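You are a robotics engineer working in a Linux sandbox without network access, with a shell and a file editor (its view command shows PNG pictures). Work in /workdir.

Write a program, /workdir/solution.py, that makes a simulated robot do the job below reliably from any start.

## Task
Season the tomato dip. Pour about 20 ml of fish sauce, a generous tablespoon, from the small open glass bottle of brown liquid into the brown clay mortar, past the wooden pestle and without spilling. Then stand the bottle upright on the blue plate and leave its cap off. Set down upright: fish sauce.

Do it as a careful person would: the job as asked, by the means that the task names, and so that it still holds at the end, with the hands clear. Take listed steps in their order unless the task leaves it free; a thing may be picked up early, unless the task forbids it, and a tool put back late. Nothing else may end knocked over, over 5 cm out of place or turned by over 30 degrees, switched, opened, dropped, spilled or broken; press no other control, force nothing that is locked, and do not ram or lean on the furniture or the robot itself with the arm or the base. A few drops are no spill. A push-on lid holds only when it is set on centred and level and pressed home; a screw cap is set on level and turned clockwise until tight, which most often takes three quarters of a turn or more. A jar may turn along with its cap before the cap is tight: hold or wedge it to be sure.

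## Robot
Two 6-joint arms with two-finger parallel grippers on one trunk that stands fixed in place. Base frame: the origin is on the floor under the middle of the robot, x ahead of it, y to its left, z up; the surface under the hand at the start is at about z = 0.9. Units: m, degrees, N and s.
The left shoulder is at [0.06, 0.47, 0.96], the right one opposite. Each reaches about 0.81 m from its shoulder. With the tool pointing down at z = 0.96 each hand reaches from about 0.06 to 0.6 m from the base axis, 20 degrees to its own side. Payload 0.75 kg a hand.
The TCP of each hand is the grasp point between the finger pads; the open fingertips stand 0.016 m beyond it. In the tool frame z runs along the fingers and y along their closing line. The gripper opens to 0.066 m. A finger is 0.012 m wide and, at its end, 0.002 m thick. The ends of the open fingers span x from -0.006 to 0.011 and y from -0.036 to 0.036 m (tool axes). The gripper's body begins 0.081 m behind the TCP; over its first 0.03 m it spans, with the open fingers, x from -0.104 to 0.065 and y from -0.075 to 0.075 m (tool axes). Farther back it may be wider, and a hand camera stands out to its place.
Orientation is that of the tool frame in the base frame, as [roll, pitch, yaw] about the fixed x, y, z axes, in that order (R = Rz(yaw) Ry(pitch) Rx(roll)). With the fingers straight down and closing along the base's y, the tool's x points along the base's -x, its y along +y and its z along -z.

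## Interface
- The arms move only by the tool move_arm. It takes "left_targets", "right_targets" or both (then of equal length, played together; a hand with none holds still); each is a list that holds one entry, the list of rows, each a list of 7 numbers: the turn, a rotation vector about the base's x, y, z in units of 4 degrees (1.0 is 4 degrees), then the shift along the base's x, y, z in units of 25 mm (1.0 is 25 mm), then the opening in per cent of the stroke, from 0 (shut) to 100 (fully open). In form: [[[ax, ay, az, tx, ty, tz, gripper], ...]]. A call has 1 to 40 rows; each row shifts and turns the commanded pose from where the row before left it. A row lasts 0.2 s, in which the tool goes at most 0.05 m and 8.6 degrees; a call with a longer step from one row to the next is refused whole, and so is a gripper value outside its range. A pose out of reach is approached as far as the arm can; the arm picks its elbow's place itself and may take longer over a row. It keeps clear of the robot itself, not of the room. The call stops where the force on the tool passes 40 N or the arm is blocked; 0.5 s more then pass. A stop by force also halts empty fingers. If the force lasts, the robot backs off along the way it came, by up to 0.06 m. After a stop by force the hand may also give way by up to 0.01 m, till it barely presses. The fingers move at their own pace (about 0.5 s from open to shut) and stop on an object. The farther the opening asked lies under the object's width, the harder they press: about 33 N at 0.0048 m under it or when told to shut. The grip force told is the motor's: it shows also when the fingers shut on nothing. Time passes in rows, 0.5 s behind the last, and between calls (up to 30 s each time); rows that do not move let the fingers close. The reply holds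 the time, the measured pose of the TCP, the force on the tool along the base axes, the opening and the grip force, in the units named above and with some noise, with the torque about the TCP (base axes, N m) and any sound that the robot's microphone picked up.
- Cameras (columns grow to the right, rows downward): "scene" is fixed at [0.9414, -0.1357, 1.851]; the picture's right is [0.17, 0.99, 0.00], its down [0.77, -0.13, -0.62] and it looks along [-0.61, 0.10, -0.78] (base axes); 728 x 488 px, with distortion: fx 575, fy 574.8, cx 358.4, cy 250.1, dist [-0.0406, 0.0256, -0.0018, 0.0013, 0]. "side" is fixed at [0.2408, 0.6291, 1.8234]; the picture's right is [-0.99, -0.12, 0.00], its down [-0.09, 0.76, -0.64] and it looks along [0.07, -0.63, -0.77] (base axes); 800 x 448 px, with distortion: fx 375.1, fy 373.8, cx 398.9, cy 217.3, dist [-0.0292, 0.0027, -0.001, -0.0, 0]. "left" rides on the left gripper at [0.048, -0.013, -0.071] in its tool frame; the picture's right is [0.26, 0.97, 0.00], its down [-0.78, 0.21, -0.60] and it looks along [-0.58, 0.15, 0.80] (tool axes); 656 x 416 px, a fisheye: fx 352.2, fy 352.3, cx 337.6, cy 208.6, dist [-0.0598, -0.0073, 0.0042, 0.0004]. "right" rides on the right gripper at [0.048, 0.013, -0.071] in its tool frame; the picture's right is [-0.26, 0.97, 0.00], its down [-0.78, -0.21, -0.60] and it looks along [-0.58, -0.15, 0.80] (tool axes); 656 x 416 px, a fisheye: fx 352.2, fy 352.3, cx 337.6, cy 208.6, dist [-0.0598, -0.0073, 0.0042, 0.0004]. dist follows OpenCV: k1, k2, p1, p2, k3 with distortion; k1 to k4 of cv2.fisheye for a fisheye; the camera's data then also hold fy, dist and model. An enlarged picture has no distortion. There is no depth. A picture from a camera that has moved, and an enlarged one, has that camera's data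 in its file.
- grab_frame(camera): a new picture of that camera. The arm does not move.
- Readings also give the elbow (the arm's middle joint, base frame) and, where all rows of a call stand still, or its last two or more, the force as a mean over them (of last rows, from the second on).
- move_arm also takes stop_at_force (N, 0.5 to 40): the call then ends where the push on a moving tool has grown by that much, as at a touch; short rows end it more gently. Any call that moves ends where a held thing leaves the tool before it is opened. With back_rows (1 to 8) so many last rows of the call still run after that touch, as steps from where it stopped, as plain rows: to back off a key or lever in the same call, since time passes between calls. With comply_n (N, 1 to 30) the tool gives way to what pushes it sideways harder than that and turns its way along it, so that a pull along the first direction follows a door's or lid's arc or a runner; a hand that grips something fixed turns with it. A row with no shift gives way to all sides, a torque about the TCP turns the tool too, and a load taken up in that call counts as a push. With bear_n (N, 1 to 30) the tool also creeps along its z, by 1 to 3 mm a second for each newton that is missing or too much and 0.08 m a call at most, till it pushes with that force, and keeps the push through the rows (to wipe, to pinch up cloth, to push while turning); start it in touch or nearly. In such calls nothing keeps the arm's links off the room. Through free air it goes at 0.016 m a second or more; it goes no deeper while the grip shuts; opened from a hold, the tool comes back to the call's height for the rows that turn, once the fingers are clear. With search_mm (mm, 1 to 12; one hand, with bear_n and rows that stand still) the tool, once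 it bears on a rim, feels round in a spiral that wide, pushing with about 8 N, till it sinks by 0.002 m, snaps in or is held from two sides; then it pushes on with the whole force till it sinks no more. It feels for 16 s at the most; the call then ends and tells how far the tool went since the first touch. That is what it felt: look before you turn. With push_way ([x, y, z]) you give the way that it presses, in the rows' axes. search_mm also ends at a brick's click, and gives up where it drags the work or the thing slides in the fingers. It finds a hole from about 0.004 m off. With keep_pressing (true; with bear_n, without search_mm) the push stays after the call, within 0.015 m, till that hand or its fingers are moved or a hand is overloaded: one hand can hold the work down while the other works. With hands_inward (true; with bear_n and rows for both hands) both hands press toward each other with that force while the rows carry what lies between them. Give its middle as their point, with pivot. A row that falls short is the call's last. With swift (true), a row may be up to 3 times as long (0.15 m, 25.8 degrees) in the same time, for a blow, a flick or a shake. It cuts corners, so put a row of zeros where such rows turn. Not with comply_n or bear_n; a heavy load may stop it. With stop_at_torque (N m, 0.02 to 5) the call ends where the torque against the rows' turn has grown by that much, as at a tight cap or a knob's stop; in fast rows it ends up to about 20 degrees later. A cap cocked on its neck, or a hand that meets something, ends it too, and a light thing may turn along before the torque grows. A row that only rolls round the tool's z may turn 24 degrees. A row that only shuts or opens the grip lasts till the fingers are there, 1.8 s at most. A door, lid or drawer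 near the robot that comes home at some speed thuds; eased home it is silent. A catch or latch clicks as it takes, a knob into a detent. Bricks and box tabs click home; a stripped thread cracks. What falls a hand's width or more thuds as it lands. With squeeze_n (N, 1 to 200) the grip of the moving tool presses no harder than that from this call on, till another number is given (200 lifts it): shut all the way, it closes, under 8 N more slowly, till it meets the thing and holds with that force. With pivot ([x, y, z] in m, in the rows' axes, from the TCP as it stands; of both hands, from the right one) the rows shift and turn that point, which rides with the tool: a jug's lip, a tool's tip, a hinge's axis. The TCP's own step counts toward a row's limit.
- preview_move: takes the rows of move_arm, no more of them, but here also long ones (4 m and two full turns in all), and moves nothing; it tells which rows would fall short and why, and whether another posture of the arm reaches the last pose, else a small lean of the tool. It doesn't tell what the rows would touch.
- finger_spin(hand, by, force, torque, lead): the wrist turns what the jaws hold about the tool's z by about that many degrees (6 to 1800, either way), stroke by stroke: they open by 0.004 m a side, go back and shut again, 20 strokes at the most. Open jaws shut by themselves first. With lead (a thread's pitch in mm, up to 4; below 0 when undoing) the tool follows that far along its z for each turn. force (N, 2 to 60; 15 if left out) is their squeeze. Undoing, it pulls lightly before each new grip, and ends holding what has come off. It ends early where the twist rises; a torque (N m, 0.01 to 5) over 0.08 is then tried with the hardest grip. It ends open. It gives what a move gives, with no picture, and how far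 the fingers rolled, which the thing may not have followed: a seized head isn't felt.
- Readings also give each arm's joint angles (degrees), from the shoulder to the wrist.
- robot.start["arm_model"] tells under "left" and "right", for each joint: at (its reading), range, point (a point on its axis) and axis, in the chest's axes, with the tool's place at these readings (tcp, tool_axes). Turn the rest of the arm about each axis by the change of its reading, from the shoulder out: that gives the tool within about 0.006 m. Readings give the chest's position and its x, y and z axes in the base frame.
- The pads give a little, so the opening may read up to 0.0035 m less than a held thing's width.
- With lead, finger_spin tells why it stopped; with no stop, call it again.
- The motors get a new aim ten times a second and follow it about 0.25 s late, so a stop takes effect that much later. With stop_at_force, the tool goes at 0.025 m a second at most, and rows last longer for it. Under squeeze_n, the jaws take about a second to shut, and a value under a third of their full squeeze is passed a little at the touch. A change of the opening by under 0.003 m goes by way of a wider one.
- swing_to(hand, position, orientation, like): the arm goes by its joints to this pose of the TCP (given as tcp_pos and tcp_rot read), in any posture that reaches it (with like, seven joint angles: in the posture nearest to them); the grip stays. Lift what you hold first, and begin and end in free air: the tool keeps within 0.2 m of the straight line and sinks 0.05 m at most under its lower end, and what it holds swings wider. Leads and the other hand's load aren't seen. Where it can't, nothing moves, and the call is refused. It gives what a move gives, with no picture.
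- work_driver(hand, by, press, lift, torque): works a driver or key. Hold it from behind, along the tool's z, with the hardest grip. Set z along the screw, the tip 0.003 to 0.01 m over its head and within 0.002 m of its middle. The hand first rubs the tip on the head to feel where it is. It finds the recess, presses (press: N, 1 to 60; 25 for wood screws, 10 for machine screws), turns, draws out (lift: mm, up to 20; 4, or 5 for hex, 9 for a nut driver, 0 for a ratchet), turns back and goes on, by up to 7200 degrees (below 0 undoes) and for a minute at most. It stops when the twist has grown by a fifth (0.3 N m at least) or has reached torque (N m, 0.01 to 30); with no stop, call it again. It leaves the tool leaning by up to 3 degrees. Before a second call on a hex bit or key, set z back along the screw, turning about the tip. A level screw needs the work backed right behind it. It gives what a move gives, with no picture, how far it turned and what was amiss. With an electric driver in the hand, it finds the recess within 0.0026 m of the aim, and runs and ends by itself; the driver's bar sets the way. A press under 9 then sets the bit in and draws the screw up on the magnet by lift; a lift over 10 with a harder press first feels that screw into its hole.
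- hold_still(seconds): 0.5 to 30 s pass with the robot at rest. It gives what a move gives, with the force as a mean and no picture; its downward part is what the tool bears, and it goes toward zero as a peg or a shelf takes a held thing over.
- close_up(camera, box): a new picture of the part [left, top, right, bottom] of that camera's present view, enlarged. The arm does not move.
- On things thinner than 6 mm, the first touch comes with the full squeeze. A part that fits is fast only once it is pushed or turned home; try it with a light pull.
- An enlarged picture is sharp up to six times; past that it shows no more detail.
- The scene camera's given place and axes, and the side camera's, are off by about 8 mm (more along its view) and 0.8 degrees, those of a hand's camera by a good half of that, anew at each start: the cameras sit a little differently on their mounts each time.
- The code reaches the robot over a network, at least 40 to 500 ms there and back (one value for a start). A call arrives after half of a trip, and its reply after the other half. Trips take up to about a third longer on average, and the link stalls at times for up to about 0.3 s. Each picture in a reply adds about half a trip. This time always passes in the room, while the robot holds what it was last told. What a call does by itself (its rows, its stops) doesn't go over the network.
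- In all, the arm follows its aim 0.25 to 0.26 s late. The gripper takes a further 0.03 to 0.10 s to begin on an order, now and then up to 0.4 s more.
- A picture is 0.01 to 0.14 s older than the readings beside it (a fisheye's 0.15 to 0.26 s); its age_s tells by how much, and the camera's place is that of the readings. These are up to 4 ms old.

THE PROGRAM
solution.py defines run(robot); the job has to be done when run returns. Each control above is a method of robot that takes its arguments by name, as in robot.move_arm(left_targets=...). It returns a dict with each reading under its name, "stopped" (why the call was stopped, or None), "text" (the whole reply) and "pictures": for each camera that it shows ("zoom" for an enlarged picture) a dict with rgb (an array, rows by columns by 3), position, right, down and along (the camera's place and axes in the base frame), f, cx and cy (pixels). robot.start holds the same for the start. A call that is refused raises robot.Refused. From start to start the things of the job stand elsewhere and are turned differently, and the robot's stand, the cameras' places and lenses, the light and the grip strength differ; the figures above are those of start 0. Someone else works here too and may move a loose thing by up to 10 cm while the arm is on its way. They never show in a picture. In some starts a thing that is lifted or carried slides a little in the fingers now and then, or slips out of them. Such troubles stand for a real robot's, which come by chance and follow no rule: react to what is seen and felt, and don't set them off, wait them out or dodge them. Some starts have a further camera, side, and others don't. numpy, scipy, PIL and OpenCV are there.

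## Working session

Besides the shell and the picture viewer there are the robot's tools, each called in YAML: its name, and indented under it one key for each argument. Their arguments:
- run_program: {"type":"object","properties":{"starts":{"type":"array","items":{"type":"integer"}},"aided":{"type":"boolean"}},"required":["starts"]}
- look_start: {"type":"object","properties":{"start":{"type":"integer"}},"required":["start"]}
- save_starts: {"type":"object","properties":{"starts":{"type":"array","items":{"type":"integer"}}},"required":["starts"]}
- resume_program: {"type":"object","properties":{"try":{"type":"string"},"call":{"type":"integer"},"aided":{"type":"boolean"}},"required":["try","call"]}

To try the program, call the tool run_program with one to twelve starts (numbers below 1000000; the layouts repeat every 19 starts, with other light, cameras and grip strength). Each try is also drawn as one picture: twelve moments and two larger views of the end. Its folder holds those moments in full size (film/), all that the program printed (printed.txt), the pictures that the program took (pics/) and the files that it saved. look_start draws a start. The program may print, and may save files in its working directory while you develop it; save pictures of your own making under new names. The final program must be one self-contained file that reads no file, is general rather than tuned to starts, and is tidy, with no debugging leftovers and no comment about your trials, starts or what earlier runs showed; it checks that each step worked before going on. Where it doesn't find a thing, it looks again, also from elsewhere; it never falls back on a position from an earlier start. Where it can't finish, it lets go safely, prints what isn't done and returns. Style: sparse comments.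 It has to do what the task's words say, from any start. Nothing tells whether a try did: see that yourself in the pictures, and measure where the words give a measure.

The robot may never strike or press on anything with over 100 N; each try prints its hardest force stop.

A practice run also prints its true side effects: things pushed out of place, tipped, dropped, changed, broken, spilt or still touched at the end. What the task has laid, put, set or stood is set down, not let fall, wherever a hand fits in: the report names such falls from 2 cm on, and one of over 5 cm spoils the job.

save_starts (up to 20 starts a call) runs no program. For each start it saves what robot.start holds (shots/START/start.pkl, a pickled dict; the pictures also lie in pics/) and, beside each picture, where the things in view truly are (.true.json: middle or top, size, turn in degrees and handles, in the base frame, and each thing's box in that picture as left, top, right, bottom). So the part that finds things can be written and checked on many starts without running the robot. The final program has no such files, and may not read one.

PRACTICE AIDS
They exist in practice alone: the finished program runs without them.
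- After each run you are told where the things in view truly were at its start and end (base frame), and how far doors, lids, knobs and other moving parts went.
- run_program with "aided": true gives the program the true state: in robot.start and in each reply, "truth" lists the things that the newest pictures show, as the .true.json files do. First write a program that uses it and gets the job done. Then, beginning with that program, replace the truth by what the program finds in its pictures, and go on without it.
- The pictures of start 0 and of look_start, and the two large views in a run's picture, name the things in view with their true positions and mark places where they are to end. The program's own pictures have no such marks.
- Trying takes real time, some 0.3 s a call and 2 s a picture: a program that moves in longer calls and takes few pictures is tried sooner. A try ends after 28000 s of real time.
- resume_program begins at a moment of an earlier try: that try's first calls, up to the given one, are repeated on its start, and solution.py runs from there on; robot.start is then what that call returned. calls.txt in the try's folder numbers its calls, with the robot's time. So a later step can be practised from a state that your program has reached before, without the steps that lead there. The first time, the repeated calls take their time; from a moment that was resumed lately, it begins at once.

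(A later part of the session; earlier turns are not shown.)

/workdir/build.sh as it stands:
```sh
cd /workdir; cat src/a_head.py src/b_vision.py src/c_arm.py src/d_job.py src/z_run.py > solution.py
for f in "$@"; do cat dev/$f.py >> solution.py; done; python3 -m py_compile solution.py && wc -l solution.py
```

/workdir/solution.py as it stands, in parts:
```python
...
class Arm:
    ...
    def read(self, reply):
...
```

```bash
cd /workdir && sh build.sh && (for s in 1 2 3; do timeout 500 python3 dev/mc.py $s 5 > /tmp/mc$s.txt 2>&1 & done; wait; cat /tmp/mc1.txt /tmp/mc2.txt /tmp/mc3.txt); sh build.sh hook
```

```text
1127 solution.py
OK   m [ 0.53 -0.27] b [ 0.55 -0.11] d 0.162 p [0.43 0.21]: r-1 pour h0.06  1
OK   m [ 0.49 -0.14] b [0.38 0.05] d 0.222 p [0.4  0.27]: l1 pour h0.06  1
OK   m [ 0.48 -0.17] b [ 0.39 -0.01] d 0.191 p [0.37 0.22]: r-1 pour h0.06  1
OK   m [ 0.51 -0.23] b [ 0.47 -0.02] d 0.218 p [0.46 0.24]: r-1 pour h0.06 l1  2
OK   m [ 0.48 -0.27] b [ 0.51 -0.09] d 0.178 p [0.37 0.18]: r-1 pour h0.06  1
OK   m [ 0.48 -0.06] b [0.38 0.12] d 0.207 p [0.41 0.33]: l1 pour h0.06  1
OK   m [ 0.46 -0.23] b [ 0.45 -0.05] d 0.181 p [0.35 0.19]: r-1 pour h0.06  1
OK   m [ 0.49 -0.12] b [0.52 0.07] d 0.191 p [0.4  0.27]: l1 pour h0.06  1
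OK   m [ 0.48 -0.16] b [0.5  0.04] d 0.198 p [0.38 0.34]: l1 pour h0.06  1
OK   m [ 0.51 -0.29] b [ 0.41 -0.13] d 0.179 p [0.45 0.18]: r-1 pour h0.06  1
OK   m [ 0.48 -0.06] b [0.45 0.08] d 0.145 p [0.38 0.37]: l1 pour h0.06  1
OK   m [ 0.47 -0.08] b [0.38 0.08] d 0.191 p [0.38 0.34]: l1 pour h0.06  1
OK   m [ 0.51 -0.01] b [0.44 0.17] d 0.200 p [0.44 0.39]: l1 pour h0.06  1
OK   m [ 0.46 -0.01] b [0.39 0.15] d 0.174 p [0.4  0.44]: l1 pour h0.06  1
OK   m [ 0.51 -0.31] b [ 0.5  -0.15] d 0.165 p [0.4  0.15]: r-1 pour h0.06  1
1238 solution.py
```

run_program:
  starts: [228,210,213,214,218]
  aided: true

```text
start 228: the program ran to its end; ended at 488 s after 347 calls; force stops 0; side effects: none; picture: runs/041_start228/film.png
truly, at the start (base frame, m): fish sauce bottle middle [0.37, -0.08, 0.986], turned -115.0 degrees; clay mortar middle [0.47, -0.25, 0.981], turned -90.0 degrees; dinner plate middle [0.382, 0.256, 0.912], turned -174.0 degrees; wooden pestle middle [0.529, -0.223, 1.058], turned -168.0 degrees; kitchen scale tare button middle [0.584, 0.31, 0.919], slid to -0.0 (shut 0.0, open 0.002); top drawer middle [0.497, -0.45, 0.779], slid to 0.0 (shut 0.0, open 0.475)
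truly, at the end (base frame, m): fish sauce bottle middle [0.375, 0.254, 0.993], turned -75.0 degrees; clay mortar middle [0.47, -0.25, 0.981], turned -90.0 degrees; dinner plate middle [0.382, 0.256, 0.912], turned -174.0 degrees; wooden pestle middle [0.529, -0.223, 1.057], turned -168.0 degrees; roasted shallot piece middle [0.496, -0.276, 0.935], turned -6.0 degrees; kitchen scale tare button middle [0.584, 0.31, 0.919], slid to -0.0 (shut 0.0, open 0.002); top drawer middle [0.497, -0.45, 0.779], slid to 0.0 (shut 0.0, open 0.475); kitchen scale middle [0.67, 0.365, 0.909], turned -90.0 degrees
truly, parts that move: kitchen scale tare button slides from 0 (shut) to 2 (open) mm: -0 at the start, -0 to -0 on the way, -0 at the end; top drawer slides from 0 (shut) to 475 (open) mm: 0 at the start, 0 to 0 on the way, 0 at the end
Poured 18.3 ml; the bottle stands on the plate.
END 347 484.0 cpu 14.668906677

start 210: the program ran to its end; ended at 264 s after 234 calls; force stops 0; side effects: none; picture: runs/041_start210/film.png
truly, at the start (base frame, m): fish sauce bottle middle [0.512, -0.01, 0.986], turned -101.0 degrees; clay mortar middle [0.52, -0.2, 0.981], turned -90.0 degrees; dinner plate middle [0.428, 0.234, 0.912], turned -3.0 degrees; spring onion slice middle [0.478, -0.22, 0.946], turned -126.0 degrees; roasted chilli middle [0.481, -0.217, 0.939], turned -50.0 degrees; spring onion slice middle [0.501, -0.22, 0.951], turned 153.0 degrees; spring onion slice middle [0.49, -0.213, 0.945], turned -137.0 degrees; spring onion slice middle [0.478, -0.198, 0.95], turned -135.0 degrees; roasted garlic clove middle [0.474, -0.199, 0.944], turned -108.0 degrees; roasted shallot piece middle [0.505, -0.225, 0.937], turned -6.0 degrees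; roasted shallot piece middle [0.485, -0.203, 0.937], turned -31.0 degrees; roasted shallot piece middle [0.473, -0.182, 0.953], turned -108.0 degrees; spring onion slice middle [0.486, -0.186, 0.948], turned -168.0 degrees; roasted chilli middle [0.501, -0.21, 0.932], turned -61.0 degrees; roasted garlic clove middle [0.482, -0.185, 0.937], turned -59.0 degrees; roasted garlic clove middle [0.494, -0.19, 0.939], turned -131.0 degrees
truly, at the end (base frame, m): fish sauce bottle middle [0.422, 0.246, 0.993], turned -70.0 degrees; clay mortar middle [0.52, -0.2, 0.981], turned -90.0 degrees; dinner plate middle [0.428, 0.234, 0.912], turned -3.0 degrees; spring onion slice middle [0.479, -0.221, 0.946], turned -129.0 degrees; roasted chilli middle [0.481, -0.217, 0.939], turned -49.0 degrees; spring onion slice middle [0.502, -0.221, 0.95], turned 149.0 degrees; spring onion slice middle [0.491, -0.213, 0.944], turned -142.0 degrees; roasted garlic clove middle [0.474, -0.199, 0.943], turned -110.0 degrees; spring onion slice middle [0.481, -0.199, 0.946], turned -125.0 degrees; roasted shallot piece middle [0.506, -0.225, 0.936], turned -6.0 degrees; roasted shallot piece middle [0.486, -0.204, 0.936], turned -32.0 degrees; roasted shallot piece middle [0.473, -0.182, 0.952], turned -106.0 degrees; spring onion slice middle [0.486, -0.187, 0.948], turned -175.0 degrees; roasted shallot piece middle [0.485, -0.168, 0.951], turned 47.0 degrees; wooden pestle middle [0.579, -0.173, 1.057], turned -167.0 degrees; kitchen scale tare button middle [0.634, 0.36, 0.919], slid to -0.0 (shut 0.0, open 0.002)
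truly, parts that move: kitchen scale tare button slides from 0 (shut) to 2 (open) mm: -0 at the start, -0 to -0 on the way, -0 at the end
Poured 19.1 ml; the bottle stands on the plate.
END 234 261.5 cpu 11.041597957

start 213: the program ran to its end; ended at 626 s after 575 calls; force stops 0; side effects: none; picture: runs/041_start213/film.png
truly, at the start (base frame, m): fish sauce bottle middle [0.539, 0.009, 0.986], turned -6.0 degrees; clay mortar middle [0.52, -0.2, 0.981], turned -90.0 degrees; dinner plate middle [0.407, 0.242, 0.912], turned -172.0 degrees; wooden pestle middle [0.579, -0.173, 1.058], turned -168.0 degrees; kitchen scale tare button middle [0.634, 0.36, 0.919], slid to -0.0 (shut 0.0, open 0.002)
truly, at the end (base frame, m): fish sauce bottle middle [0.408, 0.243, 0.993], turned 13.0 degrees; clay mortar middle [0.52, -0.2, 0.981], turned -90.0 degrees; dinner plate middle [0.407, 0.242, 0.912], turned -172.0 degrees; wooden pestle middle [0.579, -0.173, 1.057], turned -168.0 degrees
truly, parts that move: kitchen scale tare button slides from 0 (shut) to 2 (open) mm: -0 at the start, -0 to -0 on the way, -0 at the end; top drawer slides from 0 (shut) to 475 (open) mm: 0 at the start, 0 to 0 on the way, 0 at the end
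Trouble: the bottle slid in the fingers.
Trouble: the bottle slid in the fingers.
Poured 19.1 ml; the bottle stands on the plate.
END 575 624.6 cpu 27.028823402

start 214: the program ran to its end; ended at 228 s after 212 calls; force stops 0; side effects: none; picture: runs/041_start214/film.png
truly, at the start (base frame, m): fish sauce bottle middle [0.456, -0.039, 0.986], turned 22.0 degrees; clay mortar middle [0.52, -0.2, 0.981], turned -90.0 degrees; dinner plate middle [0.432, 0.224, 0.912], turned -174.0 degrees; roasted shallot piece middle [0.485, -0.167, 0.951], turned 48.0 degrees; roasted shallot piece middle [0.546, -0.226, 0.935], turned -5.0 degrees; wooden pestle middle [0.579, -0.173, 1.058], turned -168.0 degrees; roasted shallot piece middle [0.498, -0.168, 0.944], turned 56.0 degrees; kitchen scale tare button middle [0.634, 0.36, 0.919], slid to -0.0 (shut 0.0, open 0.002)
truly, at the end (base frame, m): fish sauce bottle middle [0.434, 0.223, 0.993], turned 56.0 degrees; clay mortar middle [0.52, -0.2, 0.981], turned -90.0 degrees; dinner plate middle [0.432, 0.224, 0.912], turned -173.0 degrees; roasted shallot piece middle [0.485, -0.168, 0.951], turned 47.0 degrees; roasted shallot piece middle [0.546, -0.226, 0.935], turned -6.0 degrees; kitchen scale tare button middle [0.634, 0.36, 0.919], slid to -0.0 (shut 0.0, open 0.002); wooden pestle middle [0.579, -0.173, 1.057], turned -167.0 degrees; roasted shallot piece middle [0.498, -0.168, 0.943], turned 56.0 degrees
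truly, parts that move: kitchen scale tare button slides from 0 (shut) to 2 (open) mm: -0 at the start, -0 to -0 on the way, -0 at the end; top drawer slides from 0 (shut) to 475 (open) mm: 0 at the start, 0 to 0 on the way, 0 at the end
Poured 21.1 ml; the bottle stands on the plate.
END 212 226.4 cpu 10.369031195

start 218: the program ran to its end; ended at 173 s after 183 calls; force stops 0; side effects: none; picture: runs/041_start218/film.png
truly, at the start (base frame, m): fish sauce bottle middle [0.43, -0.082, 0.986], turned -22.0 degrees; clay mortar middle [0.47, -0.25, 0.981], turned -90.0 degrees; dinner plate middle [0.358, 0.195, 0.912], turned 7.0 degrees; spring onion slice middle [0.428, -0.27, 0.946], turned -126.0 degrees; roasted shallot piece middle [0.44, -0.284, 0.939], turned -49.0 degrees; spring onion slice middle [0.451, -0.27, 0.951], turned 153.0 degrees; roasted chilli middle [0.431, -0.267, 0.939], turned -50.0 degrees; spring onion slice middle [0.44, -0.263, 0.945], turned -137.0 degrees; spring onion slice middle [0.428, -0.248, 0.95], turned -135.0 degrees; roasted garlic clove middle [0.424, -0.249, 0.944], turned -108.0 degrees; roasted shallot piece middle [0.455, -0.275, 0.937], turned -6.0 degrees; roasted shallot piece middle [0.423, -0.232, 0.953], turned -108.0 degrees; roasted shallot piece middle [0.435, -0.253, 0.937], turned -31.0 degrees; spring onion slice middle [0.436, -0.236, 0.948], turned -168.0 degrees; roasted chilli middle [0.451, -0.26, 0.932], turned -61.0 degrees; wooden pestle middle [0.529, -0.223, 1.058], turned -168.0 degrees
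truly, at the end (base frame, m): fish sauce bottle middle [0.353, 0.185, 0.993], turned 28.0 degrees; clay mortar middle [0.47, -0.25, 0.981], turned -90.0 degrees; dinner plate middle [0.358, 0.195, 0.912], turned 7.0 degrees; spring onion slice middle [0.439, -0.275, 0.938], turned -163.0 degrees; roasted chilli middle [0.436, -0.264, 0.94], turned 15.0 degrees; spring onion slice middle [0.421, -0.25, 0.942], turned -95.0 degrees; roasted garlic clove middle [0.431, -0.254, 0.937], turned -108.0 degrees; roasted shallot piece middle [0.423, -0.234, 0.95], turned -106.0 degrees; spring onion slice middle [0.434, -0.243, 0.946], turned 176.0 degrees; spring onion slice middle [0.462, -0.266, 0.939], turned 170.0 degrees; roasted shallot piece middle [0.444, -0.255, 0.933], turned 151.0 degrees; wooden pestle middle [0.529, -0.223, 1.057], turned -168.0 degrees; roasted shallot piece middle [0.437, -0.217, 0.948], turned 46.0 degrees; kitchen scale tare button middle [0.584, 0.31, 0.919], slid to -0.0 (shut 0.0, open 0.002)
truly, parts that move: kitchen scale tare button slides from 0 (shut) to 2 (open) mm: -0 at the start, -0 to -0 on the way, -0 at the end; top drawer slides from 0 (shut) to 475 (open) mm: 0 at the start, 0 to 0 on the way, 0 at the end
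Poured 21.3 ml; the bottle stands on the plate.
END 183 171.6 cpu 8.949233538
```

```bash
cd /workdir && python3 dev/sm.py 041 | cut -c1-420; grep -nE "measure_hold|choose_arm|release|measure_dose|plan_aside" runs/041_start228/trace.txt | cut -c1-170
```

```text
041_start210: right hold#28(67/-1/0) =0.0 [8@85.7: 1.9 1.5 0.0 1.3 1.5 1.8 @85.7] est12.3 =14.6 [6@86.3: 0.7 1.2 @86.8] est18.0 =19.1 low-1 left again#172 hold#195(68/0/2) low0 
041_start213: right again#18 hold#48(93/0/1)! low-2 hold#88(67/0/1) hold#100(71/-1/1) =0.0 [6@84.5: 0.3 1.3 1.9 1.6 1.2 0.3 0.9 0.7 1.2 @85.3] est11.0 =14.0 [5@85.0: 1.4 1.1 0.0 @85.0] est17.4 hold#192(78/-2/4) =15.8 [6@84.5: 0.3 1.5 @85.7] est18.8 hold#226(82/-2/6)! =16.8  «Trouble: the bottle slid in the fingers.»MOVED#232 low-2 right hold#285(69/0/1) =17.1 hold#303(85/-1/6)! [8@87.1: 1.4 @87.1] est19.1 hold#335(87
041_start214: right again#17 hold#35(67/0/1) =0.0 [6@84.7: 0.3 0.5 1.3 1.1 1.3 1.3 0.3 0.4 0.9 0.6 @85.9] est11.7 =21.1 low2 left again#151 hold#173(69/0/0) low-3 
041_start218: right again#18 hold#33(69/1/1) =0.0 [9@85.9: 1.2 0.9 0.5 1.4 1.0 1.2 1.8 0.8 0.3 0.0 @86.9] est10.2 =17.9 [6@87.5: 1.6 @87.5] est20.3 hold#143(72/-1/2) =21.3 hold#159(75/-2/3) low-7 
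041_start228: right hold#32(102/2/1)! low-1 hold#62(99/-1/1)! low-1 low-2 hold#126(69/0/0) =0.0 hold#142(73/-9/2) [4@83.3: 0.4 0.0 0.0 1.9 @84.9] est5.5 =6.9 [6@85.3: 1.9 1.3 @85.3] est13.8 =12.8 [6@86.0: 1.9 @86.0] est17.3 =18.3 low-0 left hold#302(67/1/1) hold#322(68/-2/1) low-3 
10:[  6   0.0] choose_arm () -> right [-1, -1]
22:[ 32  38.7] measure_hold () -> False h 0.1024 out 0.0016 lean 1.3 w 0.05
24:[ 43  61.3] release () -> None at [ 0.3635 -0.0818  0.9029]
35:[ 62  81.8] measure_hold () -> False h 0.0991 out -0.0011 lean 1.1 w 0.0491
37:[ 73 104.0] release () -> None at [ 0.3648 -0.0876  0.9026]
48:[ 99 132.6] measure_hold () -> False h 0.0981 out -0.0017 lean 1.6 w 0.0487
50:[110 155.2] release () -> None at [ 0.3627 -0.0884  0.9024]
61:[126 172.9] measure_hold () -> True h 0.0693 out 0.0003 lean 0.4 w 0.0492
69:[136 187.1] measure_hold () -> True h 0.0693 out 0.0001 lean 0.5 w 0.0492
73:[139 190.4] measure_dose  -> None poured 0.0
78:[142 198.0] measure_hold () -> True h 0.0726 out -0.0090 lean 2.1 w 0.0466
107:[172 237.0] measure_hold () -> True h 0.0727 out -0.0089 lean 1.9 w 0.0466
110:[174 237.0] measure_dose  -> None poured 6.9
115:[177 245.4] measure_hold () -> True h 0.0726 out -0.0090 lean 2.1 w 0.0466
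144:[205 281.5] measure_hold () -> True h 0.0726 out -0.0090 lean 2.0 w 0.0466
147:[207 281.5] measure_dose  -> None poured 12.8
152:[210 290.0] measure_hold () -> True h 0.0726 out -0.0090 lean 2.1 w 0.0466
178:[235 325.0] measure_hold () -> True h 0.0726 out -0.0090 lean 2.0 w 0.0466
181:[237 325.0] measure_dose  -> None poured 18.3
185:[239 325.0] measure_hold () -> True h 0.0726 out -0.0090 lean 2.0 w 0.0466
192:[241 325.0] plan_aside () -> ([ 0.3654 -0.0853  0.9038] 15) 
195:[249 341.2] measure_hold () -> True h 0.0726 out -0.0089 lean 2.1 w 0.0466
197:[266 372.0] release () -> None at [ 0.3661 -0.084   0.9038]
208:[274 378.4] choose_arm () -> left [1, -1]
220:[302 417.3] measure_hold () -> True h 0.0669 out 0.0009 lean 0.7 w 0.0497
224:[322 449.2] measure_hold () -> True h 0.0675 out -0.0017 lean 0.8 w 0.0487
229:[339 479.3] release () -> None at [0.3676 0.2449 0.9043]
```

View /workdir/runs/041_start228/film.png

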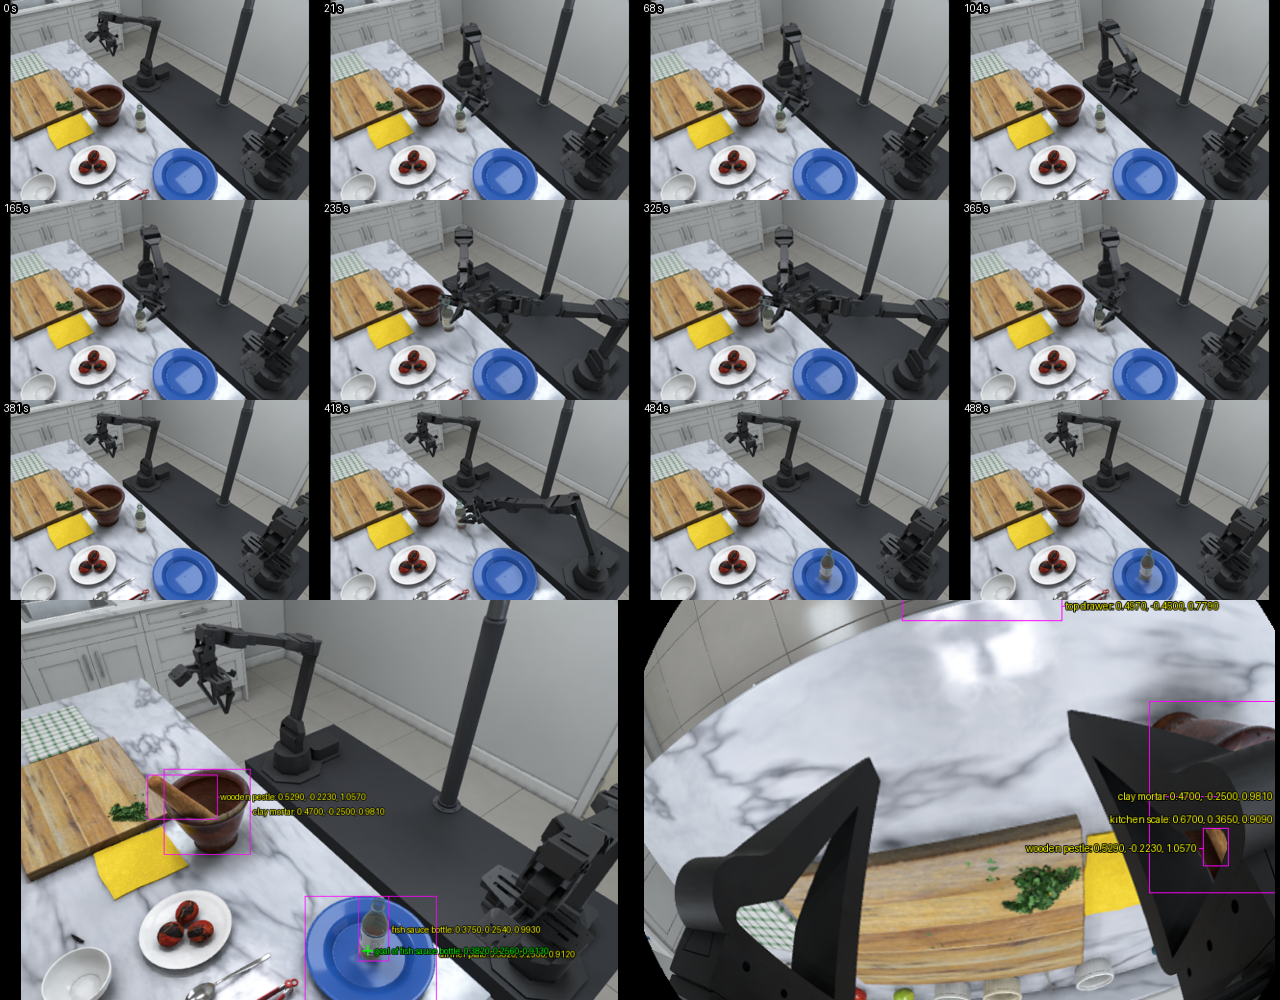

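```bash
cd /workdir && sh build.sh && awk 'length>120{print FILENAME": "FNR": "length}' solution.py; python3 -m pyflakes solution.py 2>&1 | head; python3 - <<'EOF'
import ast,re,collections
src=open('/workdir/solution.py').read(); t=ast.parse(src)
names=[]
for n in ast.walk(t):
    if isinstance(n,(ast.FunctionDef,ast.ClassDef)): names.append(n.name)
for n in t.body:
    if isinstance(n,ast.Assign):
        for x in ast.walk(n.targets[0]):
            if isinstance(x,ast.Name): names.append(x.id)
for n in names:
    if len(re.findall(r'\b'+n+r'\b',src))<2: print('unused',n)
EOF
cat src/b_vision.py
```

```text
1127 solution.py
python3.13: No module named pyflakes
unused spot_mortar
unused spot_plate
def sample(img, uv, outside=0.0):
    flat = np.nan_to_num(uv, nan=-9).clip(-9, 9999).astype(np.float32).reshape(-1, 2)
    pad = -len(flat) % 1024
    grid = np.pad(flat, ((0, pad), (0, 0))).reshape(-1, 1024, 2)
    out = cv2.remap(img, grid, None, cv2.INTER_LINEAR, borderValue=(outside,) * 4)
    return out.reshape(-1, *img.shape[2:])[:len(flat)].reshape(uv.shape[:-1] + img.shape[2:])


def project(pic, X):
    d = np.asarray(X) - pic['position']
    x, y, z = d @ pic['right'], d @ pic['down'], d @ pic['along']
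    k = pic.get('dist')
    if pic.get('model') == 'fisheye':
        r = np.hypot(x, y) + 1e-9
        t = np.minimum(np.arctan2(r, z), 1.5)
        t2 = t * t
        s = t * (1 + t2 * (k[0] + t2 * (k[1] + t2 * (k[2] + t2 * k[3])))) / r
        a, b = x * s, y * s
    else:
        z = np.maximum(z, 1e-3)
        a, b = x / z, y / z
        if k is not None:
            r2 = np.minimum(a * a + b * b, 3)
            g = 1 + r2 * (k[0] + r2 * (k[1] + r2 * k[4]))
            a, b = (a * g + 2 * k[2] * a * b + k[3] * (r2 + 2 * a * a),
                    b * g + k[2] * (r2 + 2 * b * b) + 2 * k[3] * a * b)
    return np.stack([pic['cx'] + pic['f'] * a, pic['cy'] + pic.get('fy', pic['f']) * b], -1)


def white_of(pic):
    px = pic['rgb'][::4, ::4].reshape(-1, 3).astype(float)
    top, low = px.max(1), px.min(1)
    grey = px[(top < 250) & (low > 90) & (top - low < 0.25 * top)]
    if len(grey) < 50:
        return np.ones(3)
    return np.median(grey / grey.mean(1, keepdims=True), 0)


def colours(pic, blur=0.7):
    rgb = pic['rgb'].astype(np.float32) / np.float32(pic['white'])
    return cv2.split(cv2.GaussianBlur(rgb, (0, 0), blur))


def tealness(pic):
    if 'teal' not in pic:
        r, g, b = colours(pic)
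        t = (g - r - 1.5 * np.maximum(b - g - 0.6 * (g - r), 0) - 1.2 * np.maximum(g - b, 0)) / (g + 25)
        pic['teal'] = np.clip(t / 0.35, 0, 1).astype(np.float32)
    return pic['teal']


def facing(foot, axis, eye):
    """Unit vectors across the bottle, toward the eye and sideways, and the half angle in view."""
    d = eye - foot
    d = d - (d * axis).sum(-1, keepdims=True) * axis
    n = np.linalg.norm(d, axis=-1, keepdims=True) + 1e-9
    return d / n, np.cross(axis, d / n), np.arccos(np.minimum(BODY_R / n, 0.9))


def bottle_scores(pic, teal, feet, axis, gap):
    """How well the two label bands and the neck ring show for bottles with their feet here."""
    out = []
    for F in np.array_split(feet, len(feet) // 5000 + 1):
        u, v, half = (a[:, None] for a in facing(F, axis, pic['position']))

        def at(angle, r, z):
            return sample(teal, project(pic, F[:, None] + r * (np.cos(angle) * u + np.sin(angle) * v) + z * axis))

        arc = half * np.linspace(-0.75, 0.75, 7)[:, None]
        parts = []
        for lo, hi in BANDS:
            z = (lo + hi) / 2
            parts.append(at(arc, BODY_R, z) - np.maximum(at(arc, BODY_R, z + gap), at(arc, BODY_R, z - gap)))
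        arc = np.linspace(0, 2 * np.pi, 10, endpoint=False)[:, None]
        above = np.sign((pic['position'] - F[0]) @ axis - RING_Z)
        parts.append(at(arc, RING_R - 0.0012, RING_Z) - np.maximum(
            at(arc, RING_R + 0.005, RING_Z - 0.005 * above * np.cos(arc)), at(arc[:1], 0, RING_Z)))
        out.append(np.stack([np.sqrt(np.maximum(p, 0)).mean(1) for p in parts], 1))
    return np.sqrt(np.concatenate(out) + 0.01).sum(1)


def search_bottle(pic, centre, span, axis=UP, leans=(0,), step=0.003):
    """Foot and axis of the likeliest bottle near this place."""
    px_per_m = pic['f'] / np.linalg.norm(centre + 0.1 * axis - pic['position'])
    teal = cv2.GaussianBlur(tealness(pic), (0, 0), max(0.4, 0.5 * step * px_per_m))
    feet, gap = box_grid(centre, span, step), np.clip(8 / px_per_m, 0.005, 0.008)
    band = feet[bottle_scores(pic, teal, feet, axis, gap).argmax()] + BANDS[1][0] * axis
    u, v, _ = facing(centre, axis, pic['position'])
    found = []
    for a, b in itertools.product(leans, leans):
        leaning = turn(u, a) @ turn(v, b) @ axis
        feet = box_grid(band - BANDS[1][0] * leaning, np.minimum(span, 2 * step), step / 1.5)
        scores = bottle_scores(pic, teal, feet, leaning, gap)
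        found.append((scores.max(), feet[scores.argmax()], leaning))
    return max(found, key=lambda f: f[0])[1:]


def teal_edges(foot, axis, eye):
    """Points on the outlines of bands and ring, with their tangents, inward steps and part."""
    u, v, half = facing(foot, axis, eye)
    rows = []
    for part, (lo, hi) in enumerate(BANDS):
        for a in half * np.linspace(-0.85, 0.85, 15):
            out, along = np.cos(a) * u + np.sin(a) * v, np.cos(a) * v - np.sin(a) * u
            rows += [(BODY_R * out + lo * axis, along, axis, part), (BODY_R * out + hi * axis, along, -axis, part)]
        for a in (-half[0], half[0]):
            out = np.cos(a) * u + np.sin(a) * v
            rows += [(BODY_R * out + z * axis, axis, -out, part) for z in np.linspace(lo, hi, 5)[1:4]]
    above = np.sign((eye - foot) @ axis - RING_Z)
    for a in np.linspace(0, 2 * np.pi, 28, endpoint=False):
        out, along = np.cos(a) * u + np.sin(a) * v, np.cos(a) * v - np.sin(a) * u
        z = RING_Z - 0.0007 * above * np.clip(3 * np.cos(a), -1, 1)
        rows.append((RING_R * out + z * axis, along, -out, 2))
    return (np.array(c) for c in zip(*rows))


def fit_bottle(pic, foot, axis=UP, tilt_sd=4.0, foot_sd=(0.03, 0.03, 0.03)):
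    """Refine a bottle's pose on the teal edges. Returns foot, axis and the share of each part that fits."""
    teal, foot0, axis0 = tealness(pic), foot, axis
    for reach in (0.005, 0.004, 0.003, 0.002, 0.0015, 0.001, 0.001, 0.001):
        P, tangent, inward, part = teal_edges(foot, axis, pic['position'])
        X = foot + P
        uv = project(pic, X)
        scale = pic['f'] / np.linalg.norm(X - pic['position'], axis=1)
        n = (project(pic, X + 1e-4 * tangent) - uv)[:, ::-1] * [1, -1]
        n *= np.sign((n * (project(pic, X + 1e-4 * inward) - uv)).sum(1, keepdims=True))
        n /= np.linalg.norm(n, axis=1, keepdims=True) + 1e-12
        span, gap = np.maximum(reach * scale, 2.0), np.clip(0.0006 * scale, 1.0, 3.0)
        s = np.linspace(-1, 1, 41)
        line = uv[:, None] + (span[:, None] * s)[..., None] * n[:, None]
        step = (gap[:, None] * n)[:, None]
        rise = np.nan_to_num(sample(teal, line + step, np.nan) - sample(teal, line - step, np.nan))
        best = (rise * (1 - 0.4 * s * s)).argmax(1)
        strength = rise[np.arange(len(X)), best]
        close = np.abs(s - s[best, None]) * span[:, None] < 2 * gap[:, None]
        peak = np.maximum(rise - 0.7 * strength[:, None], 0) * close
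        off = span * (peak * s).sum(1) / (peak.sum(1) + 1e-9)
        e1, e2, _ = facing(foot, axis, pic['position'])
        moves = [np.broadcast_to(e, P.shape) for e in np.eye(3)] + [np.cross(e, P) for e in (e1, e2)]
        J = np.stack([((project(pic, X + 1e-5 * m) - uv) * n).sum(1) / 1e-5 for m in moves], 1)
        lean = np.cross(axis, axis0)
        prior = np.array([*(foot0 - foot), lean @ e1, lean @ e2])
        hold = 1 / np.array([*foot_sd, np.radians(tilt_sd), np.radians(tilt_sd)]) ** 2
        sd, x = np.maximum(0.0003 * scale, 0.6), np.zeros(5)
        for _ in range(4):
            w = np.clip(strength / 0.3, 0, 1) ** 2 / (1 + ((off - J @ x) / (0.4 * span)) ** 2) / sd ** 2
            x = np.linalg.solve(J.T @ (w[:, None] * J) + np.diag(hold), J.T @ (w * off) + hold * prior)
        foot, axis = foot + x[:3], Rot.from_rotvec(x[3] * e1 + x[4] * e2).apply(axis)
    good = (strength > 0.15) & (np.abs(off - J @ x) < np.maximum(0.0006 * scale, 1.0))
    return foot, axis, np.array([good[part == k].mean() for k in range(3)])


def sauce_level(pic, foot, axis):
    """Height of the sauce and how sharp its edge is, seen on the bottle's far wall through its shoulder."""
    r, g, _ = colours(pic, 1.0)
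    red = (r - g) / (r + g + 10)
    u, v, _ = facing(foot, axis, pic['position'])
    a = np.radians(np.linspace(-32, 32, 33))
    wall = BORE_R * (np.outer(np.sin(a), v) - np.outer(np.cos(a), u))
    edges, k = [(0.0, 0.0)], 12
    for slope in np.radians(np.arange(-10, 11, 2)):
        levels = np.arange(0.088, 0.03, -0.0001)
        z = levels[:, None] - wall @ UP / (axis @ UP) + slope * (wall @ v)
        X = foot + wall + z[..., None] * axis
        ray = pic['position'] - X
        climb = (ray @ axis) / np.linalg.norm(np.cross(ray, axis), axis=-1)
        over_label = z + climb * (BORE_R + BODY_R) * np.cos(a) > LABEL_TOP + 0.0015
        strip = np.where(over_label, sample(red, project(pic, X), np.nan), np.nan)
        seen = np.isfinite(strip).sum(1) >= 8
        if seen.sum() > 150:
            strip, levels = strip[seen], levels[seen]
            wet = np.nanmean(np.clip((strip - np.nanmedian(strip[:100]) - 0.008) / 0.016, 0, 1), 1)
            mean = np.convolve(wet, np.ones(k) / k, 'valid')
            rise = mean[k:] - mean[:-k]
            edges.append((levels[rise.argmax() + k], rise.max()))
    return max(edges, key=lambda edge: edge[1])


def view_shifted(first, second):
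    a, b = (cv2.cvtColor(cv2.GaussianBlur(pic['rgb'], (0, 0), 1.5), cv2.COLOR_RGB2GRAY) for pic in (first, second))
    b = cv2.convertScaleAbs(b, alpha=a.mean() / b.mean())
    corners = cv2.goodFeaturesToTrack(a, 200, 0.01, 12)
    if corners is None:
        return False
    found = cv2.calcOpticalFlowPyrLK(a, b, corners, None, winSize=(31, 31))[0]
    return np.median(np.linalg.norm(found - corners, axis=2)) > 1.1


def stream_area(first, second, lip):
    """Area in mm² that differs below the lip between two pictures from one pose: the falling sauce."""
    a, b = (cv2.GaussianBlur(pic['rgb'].astype(np.float32), (0, 0), 1.5) for pic in (first, second))
    gain = np.median((a / (b + 1))[::4, ::4].reshape(-1, 3), 0)
    a, b = (np.minimum(img, 235 * np.minimum(gain, 1)) for img in (a, b * gain))
    near = np.ones((5, 5), np.uint8)
    change = np.maximum.reduce([a - cv2.dilate(b, near), cv2.erode(b, near) - a,
                                b - cv2.dilate(a, near), cv2.erode(a, near) - b]).max(2)
    fall = project(second, box_grid(lip - 0.036 * UP, (0.014, 0.014, 0.028), 0.014)).astype(np.int32)
    below = cv2.fillConvexPoly(np.zeros(change.shape, np.uint8), cv2.convexHull(fall), 1) > 0
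    px_per_mm = second['f'] / np.linalg.norm(lip - second['position']) / 1000
    return (change[below] > 12).sum() / px_per_mm ** 2


def find_round(pic, mask, shade, arcs, centre, span):
    """Place on the counter where an outline of arcs (radius, height, angles from the eye) fits best.

    The mask finds the thing, the edges of shade refine it. Returns the place and the share of the outline seen.
    """
    def steps(img, feet, gap):
        u, v, _ = (a[:, None] for a in facing(feet, UP, pic['position']))
        edges = []
        for r, z, angles in arcs:
            a = np.radians(angles)[:, None]
            out, mid = np.cos(a) * u + np.sin(a) * v, feet[:, None] + z * UP
            edges.append(sample(img, project(pic, mid + (r - gap) * out), np.nan)
                         - sample(img, project(pic, mid + (r + gap) * out), np.nan))
        return np.nan_to_num(np.hstack(edges))

    for gap, step in ((0.014, 0.008), (0.008, 0.003)):
        feet = box_grid(centre, span, step)
        centre, span = feet[np.maximum(steps(mask, feet, gap), 0).mean(1).argmax()], (0.015, 0.015, 0)
    seen = steps(mask, centre[None], 0.012)[0].clip(0, 1)
    feet = box_grid(centre, (0.018, 0.018, 0), 0.0015)
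    sharp = [np.abs(steps(shade, feet + d * pic['unsure'], 0.003)) @ seen for d in np.linspace(-0.04, 0.04, 9)]
    return feet[np.max(sharp, 0).argmax()], seen.mean()


def find_plate(pic, centre, span):
    r, g, b = colours(pic)
    blue = b - np.maximum(g, r)
    mask = np.clip((blue / (b + 30) - 0.07) / 0.12, 0, 1)
    return find_round(pic, mask, blue, [(PLATE_R, PLATE_RIM, np.arange(0, 360, 6))], centre, span)


def find_mortar(pic, centre, span):
    r, g, b = colours(pic)
    mask = np.clip(((r - g - 1.1 * np.maximum(g - b, 0)) / (r + 20) - 0.02) / 0.07, 0, 1)
    arcs = [(MORTAR_R - 0.002, MORTAR_H - 0.007, np.arange(70, 291, 5)), (MORTAR_FOOT_R, 0.004, np.arange(-60, 61, 12))]
    return find_round(pic, mask, g, arcs, centre, span)


def pestle_scores(pic, mortar, azimuths):
    """Length of lone wooden shaft that shows along each way the pestle may lean."""
    r, g, b = colours(pic)
    eye, rim = pic['position'], mortar + MORTAR_H * UP
    clay = np.percentile(sample(g, project(pic, box_grid(rim, (0.06, 0.06, 0), 0.005))), 25)
    wood = np.clip(np.minimum.reduce([(g - b) / (r + 20) / 0.07 - 1, (r - g) / (r + 20) / 0.06 - 1.5,
                                      g / (clay + 5) / 0.4 - 3.2, g / (r + 1) / 0.05 - 10]), 0, 1)
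    scores = []
    for az in azimuths:
        X = pestle_axis(mortar, az, 28)
        across = np.cross(X[-1] - X[0], unit(eye - X[0]))
        on, beside = (np.mean([sample(wood, project(pic, X + s * unit(across))) for s in offsets], 0)
                      for offsets in ((-0.012, 0, 0.012), (-0.038, 0.038)))
        through = X + (eye - X) * ((rim[2] - X[:, 2]) / (eye[2] - X[:, 2]))[:, None]
        shows = (X[:, 2] > rim[2]) | (np.linalg.norm(through - rim, axis=1) < MORTAR_R - 0.015)
        scores.append(((on - 0.7 * beside - 0.3) * shows).mean() * (np.linalg.norm(across) + 0.04))
    return np.array(scores)


def mount_error(pic, p, R):
    """Where the hand camera sits against its given place, in tool axes, from the outline of the open fingers."""
    grey = np.log(cv2.GaussianBlur(pic['rgb'].astype(np.float32).mean(2), (0, 0), 0.7) + 15)
    back, rows = np.linspace(0.003, 0.04, 10), []
    for s in (-1, 1):
        rows += [((-0.001 - 0.34 * b, s * (0.033 + 0.09 * b), 0.016 - b), (-1, 0, 0)) for b in back]
        rows += [((0.009 + 0.32 * b, s * (0.033 + 0.09 * b), 0.016 - b), (1, 0, 0)) for b in back[:3]]
        rows += [((x, s * 0.033, 0.016), (0, 0, 2)) for x in np.linspace(0.001, 0.007, 5)]
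    edge, outward = (np.array(c) for c in zip(*rows))
    best = np.zeros(3)
    for span, step, gap in ((0.014, 0.001, 0.0015), (0.0015, 0.00025, 0.0005)):
        shifts = box_grid(best, [span] * 3, step)
        beside, on = (sample(grey, project(pic, p + (edge + s * outward - shifts[:, None]) @ R.T)) for s in (gap, -gap))
        contrast = np.clip(beside - on, 0, 1).mean(1)
        best = shifts[contrast.argmax()]
    return best if contrast.max() > 0.25 else np.zeros(3)
```

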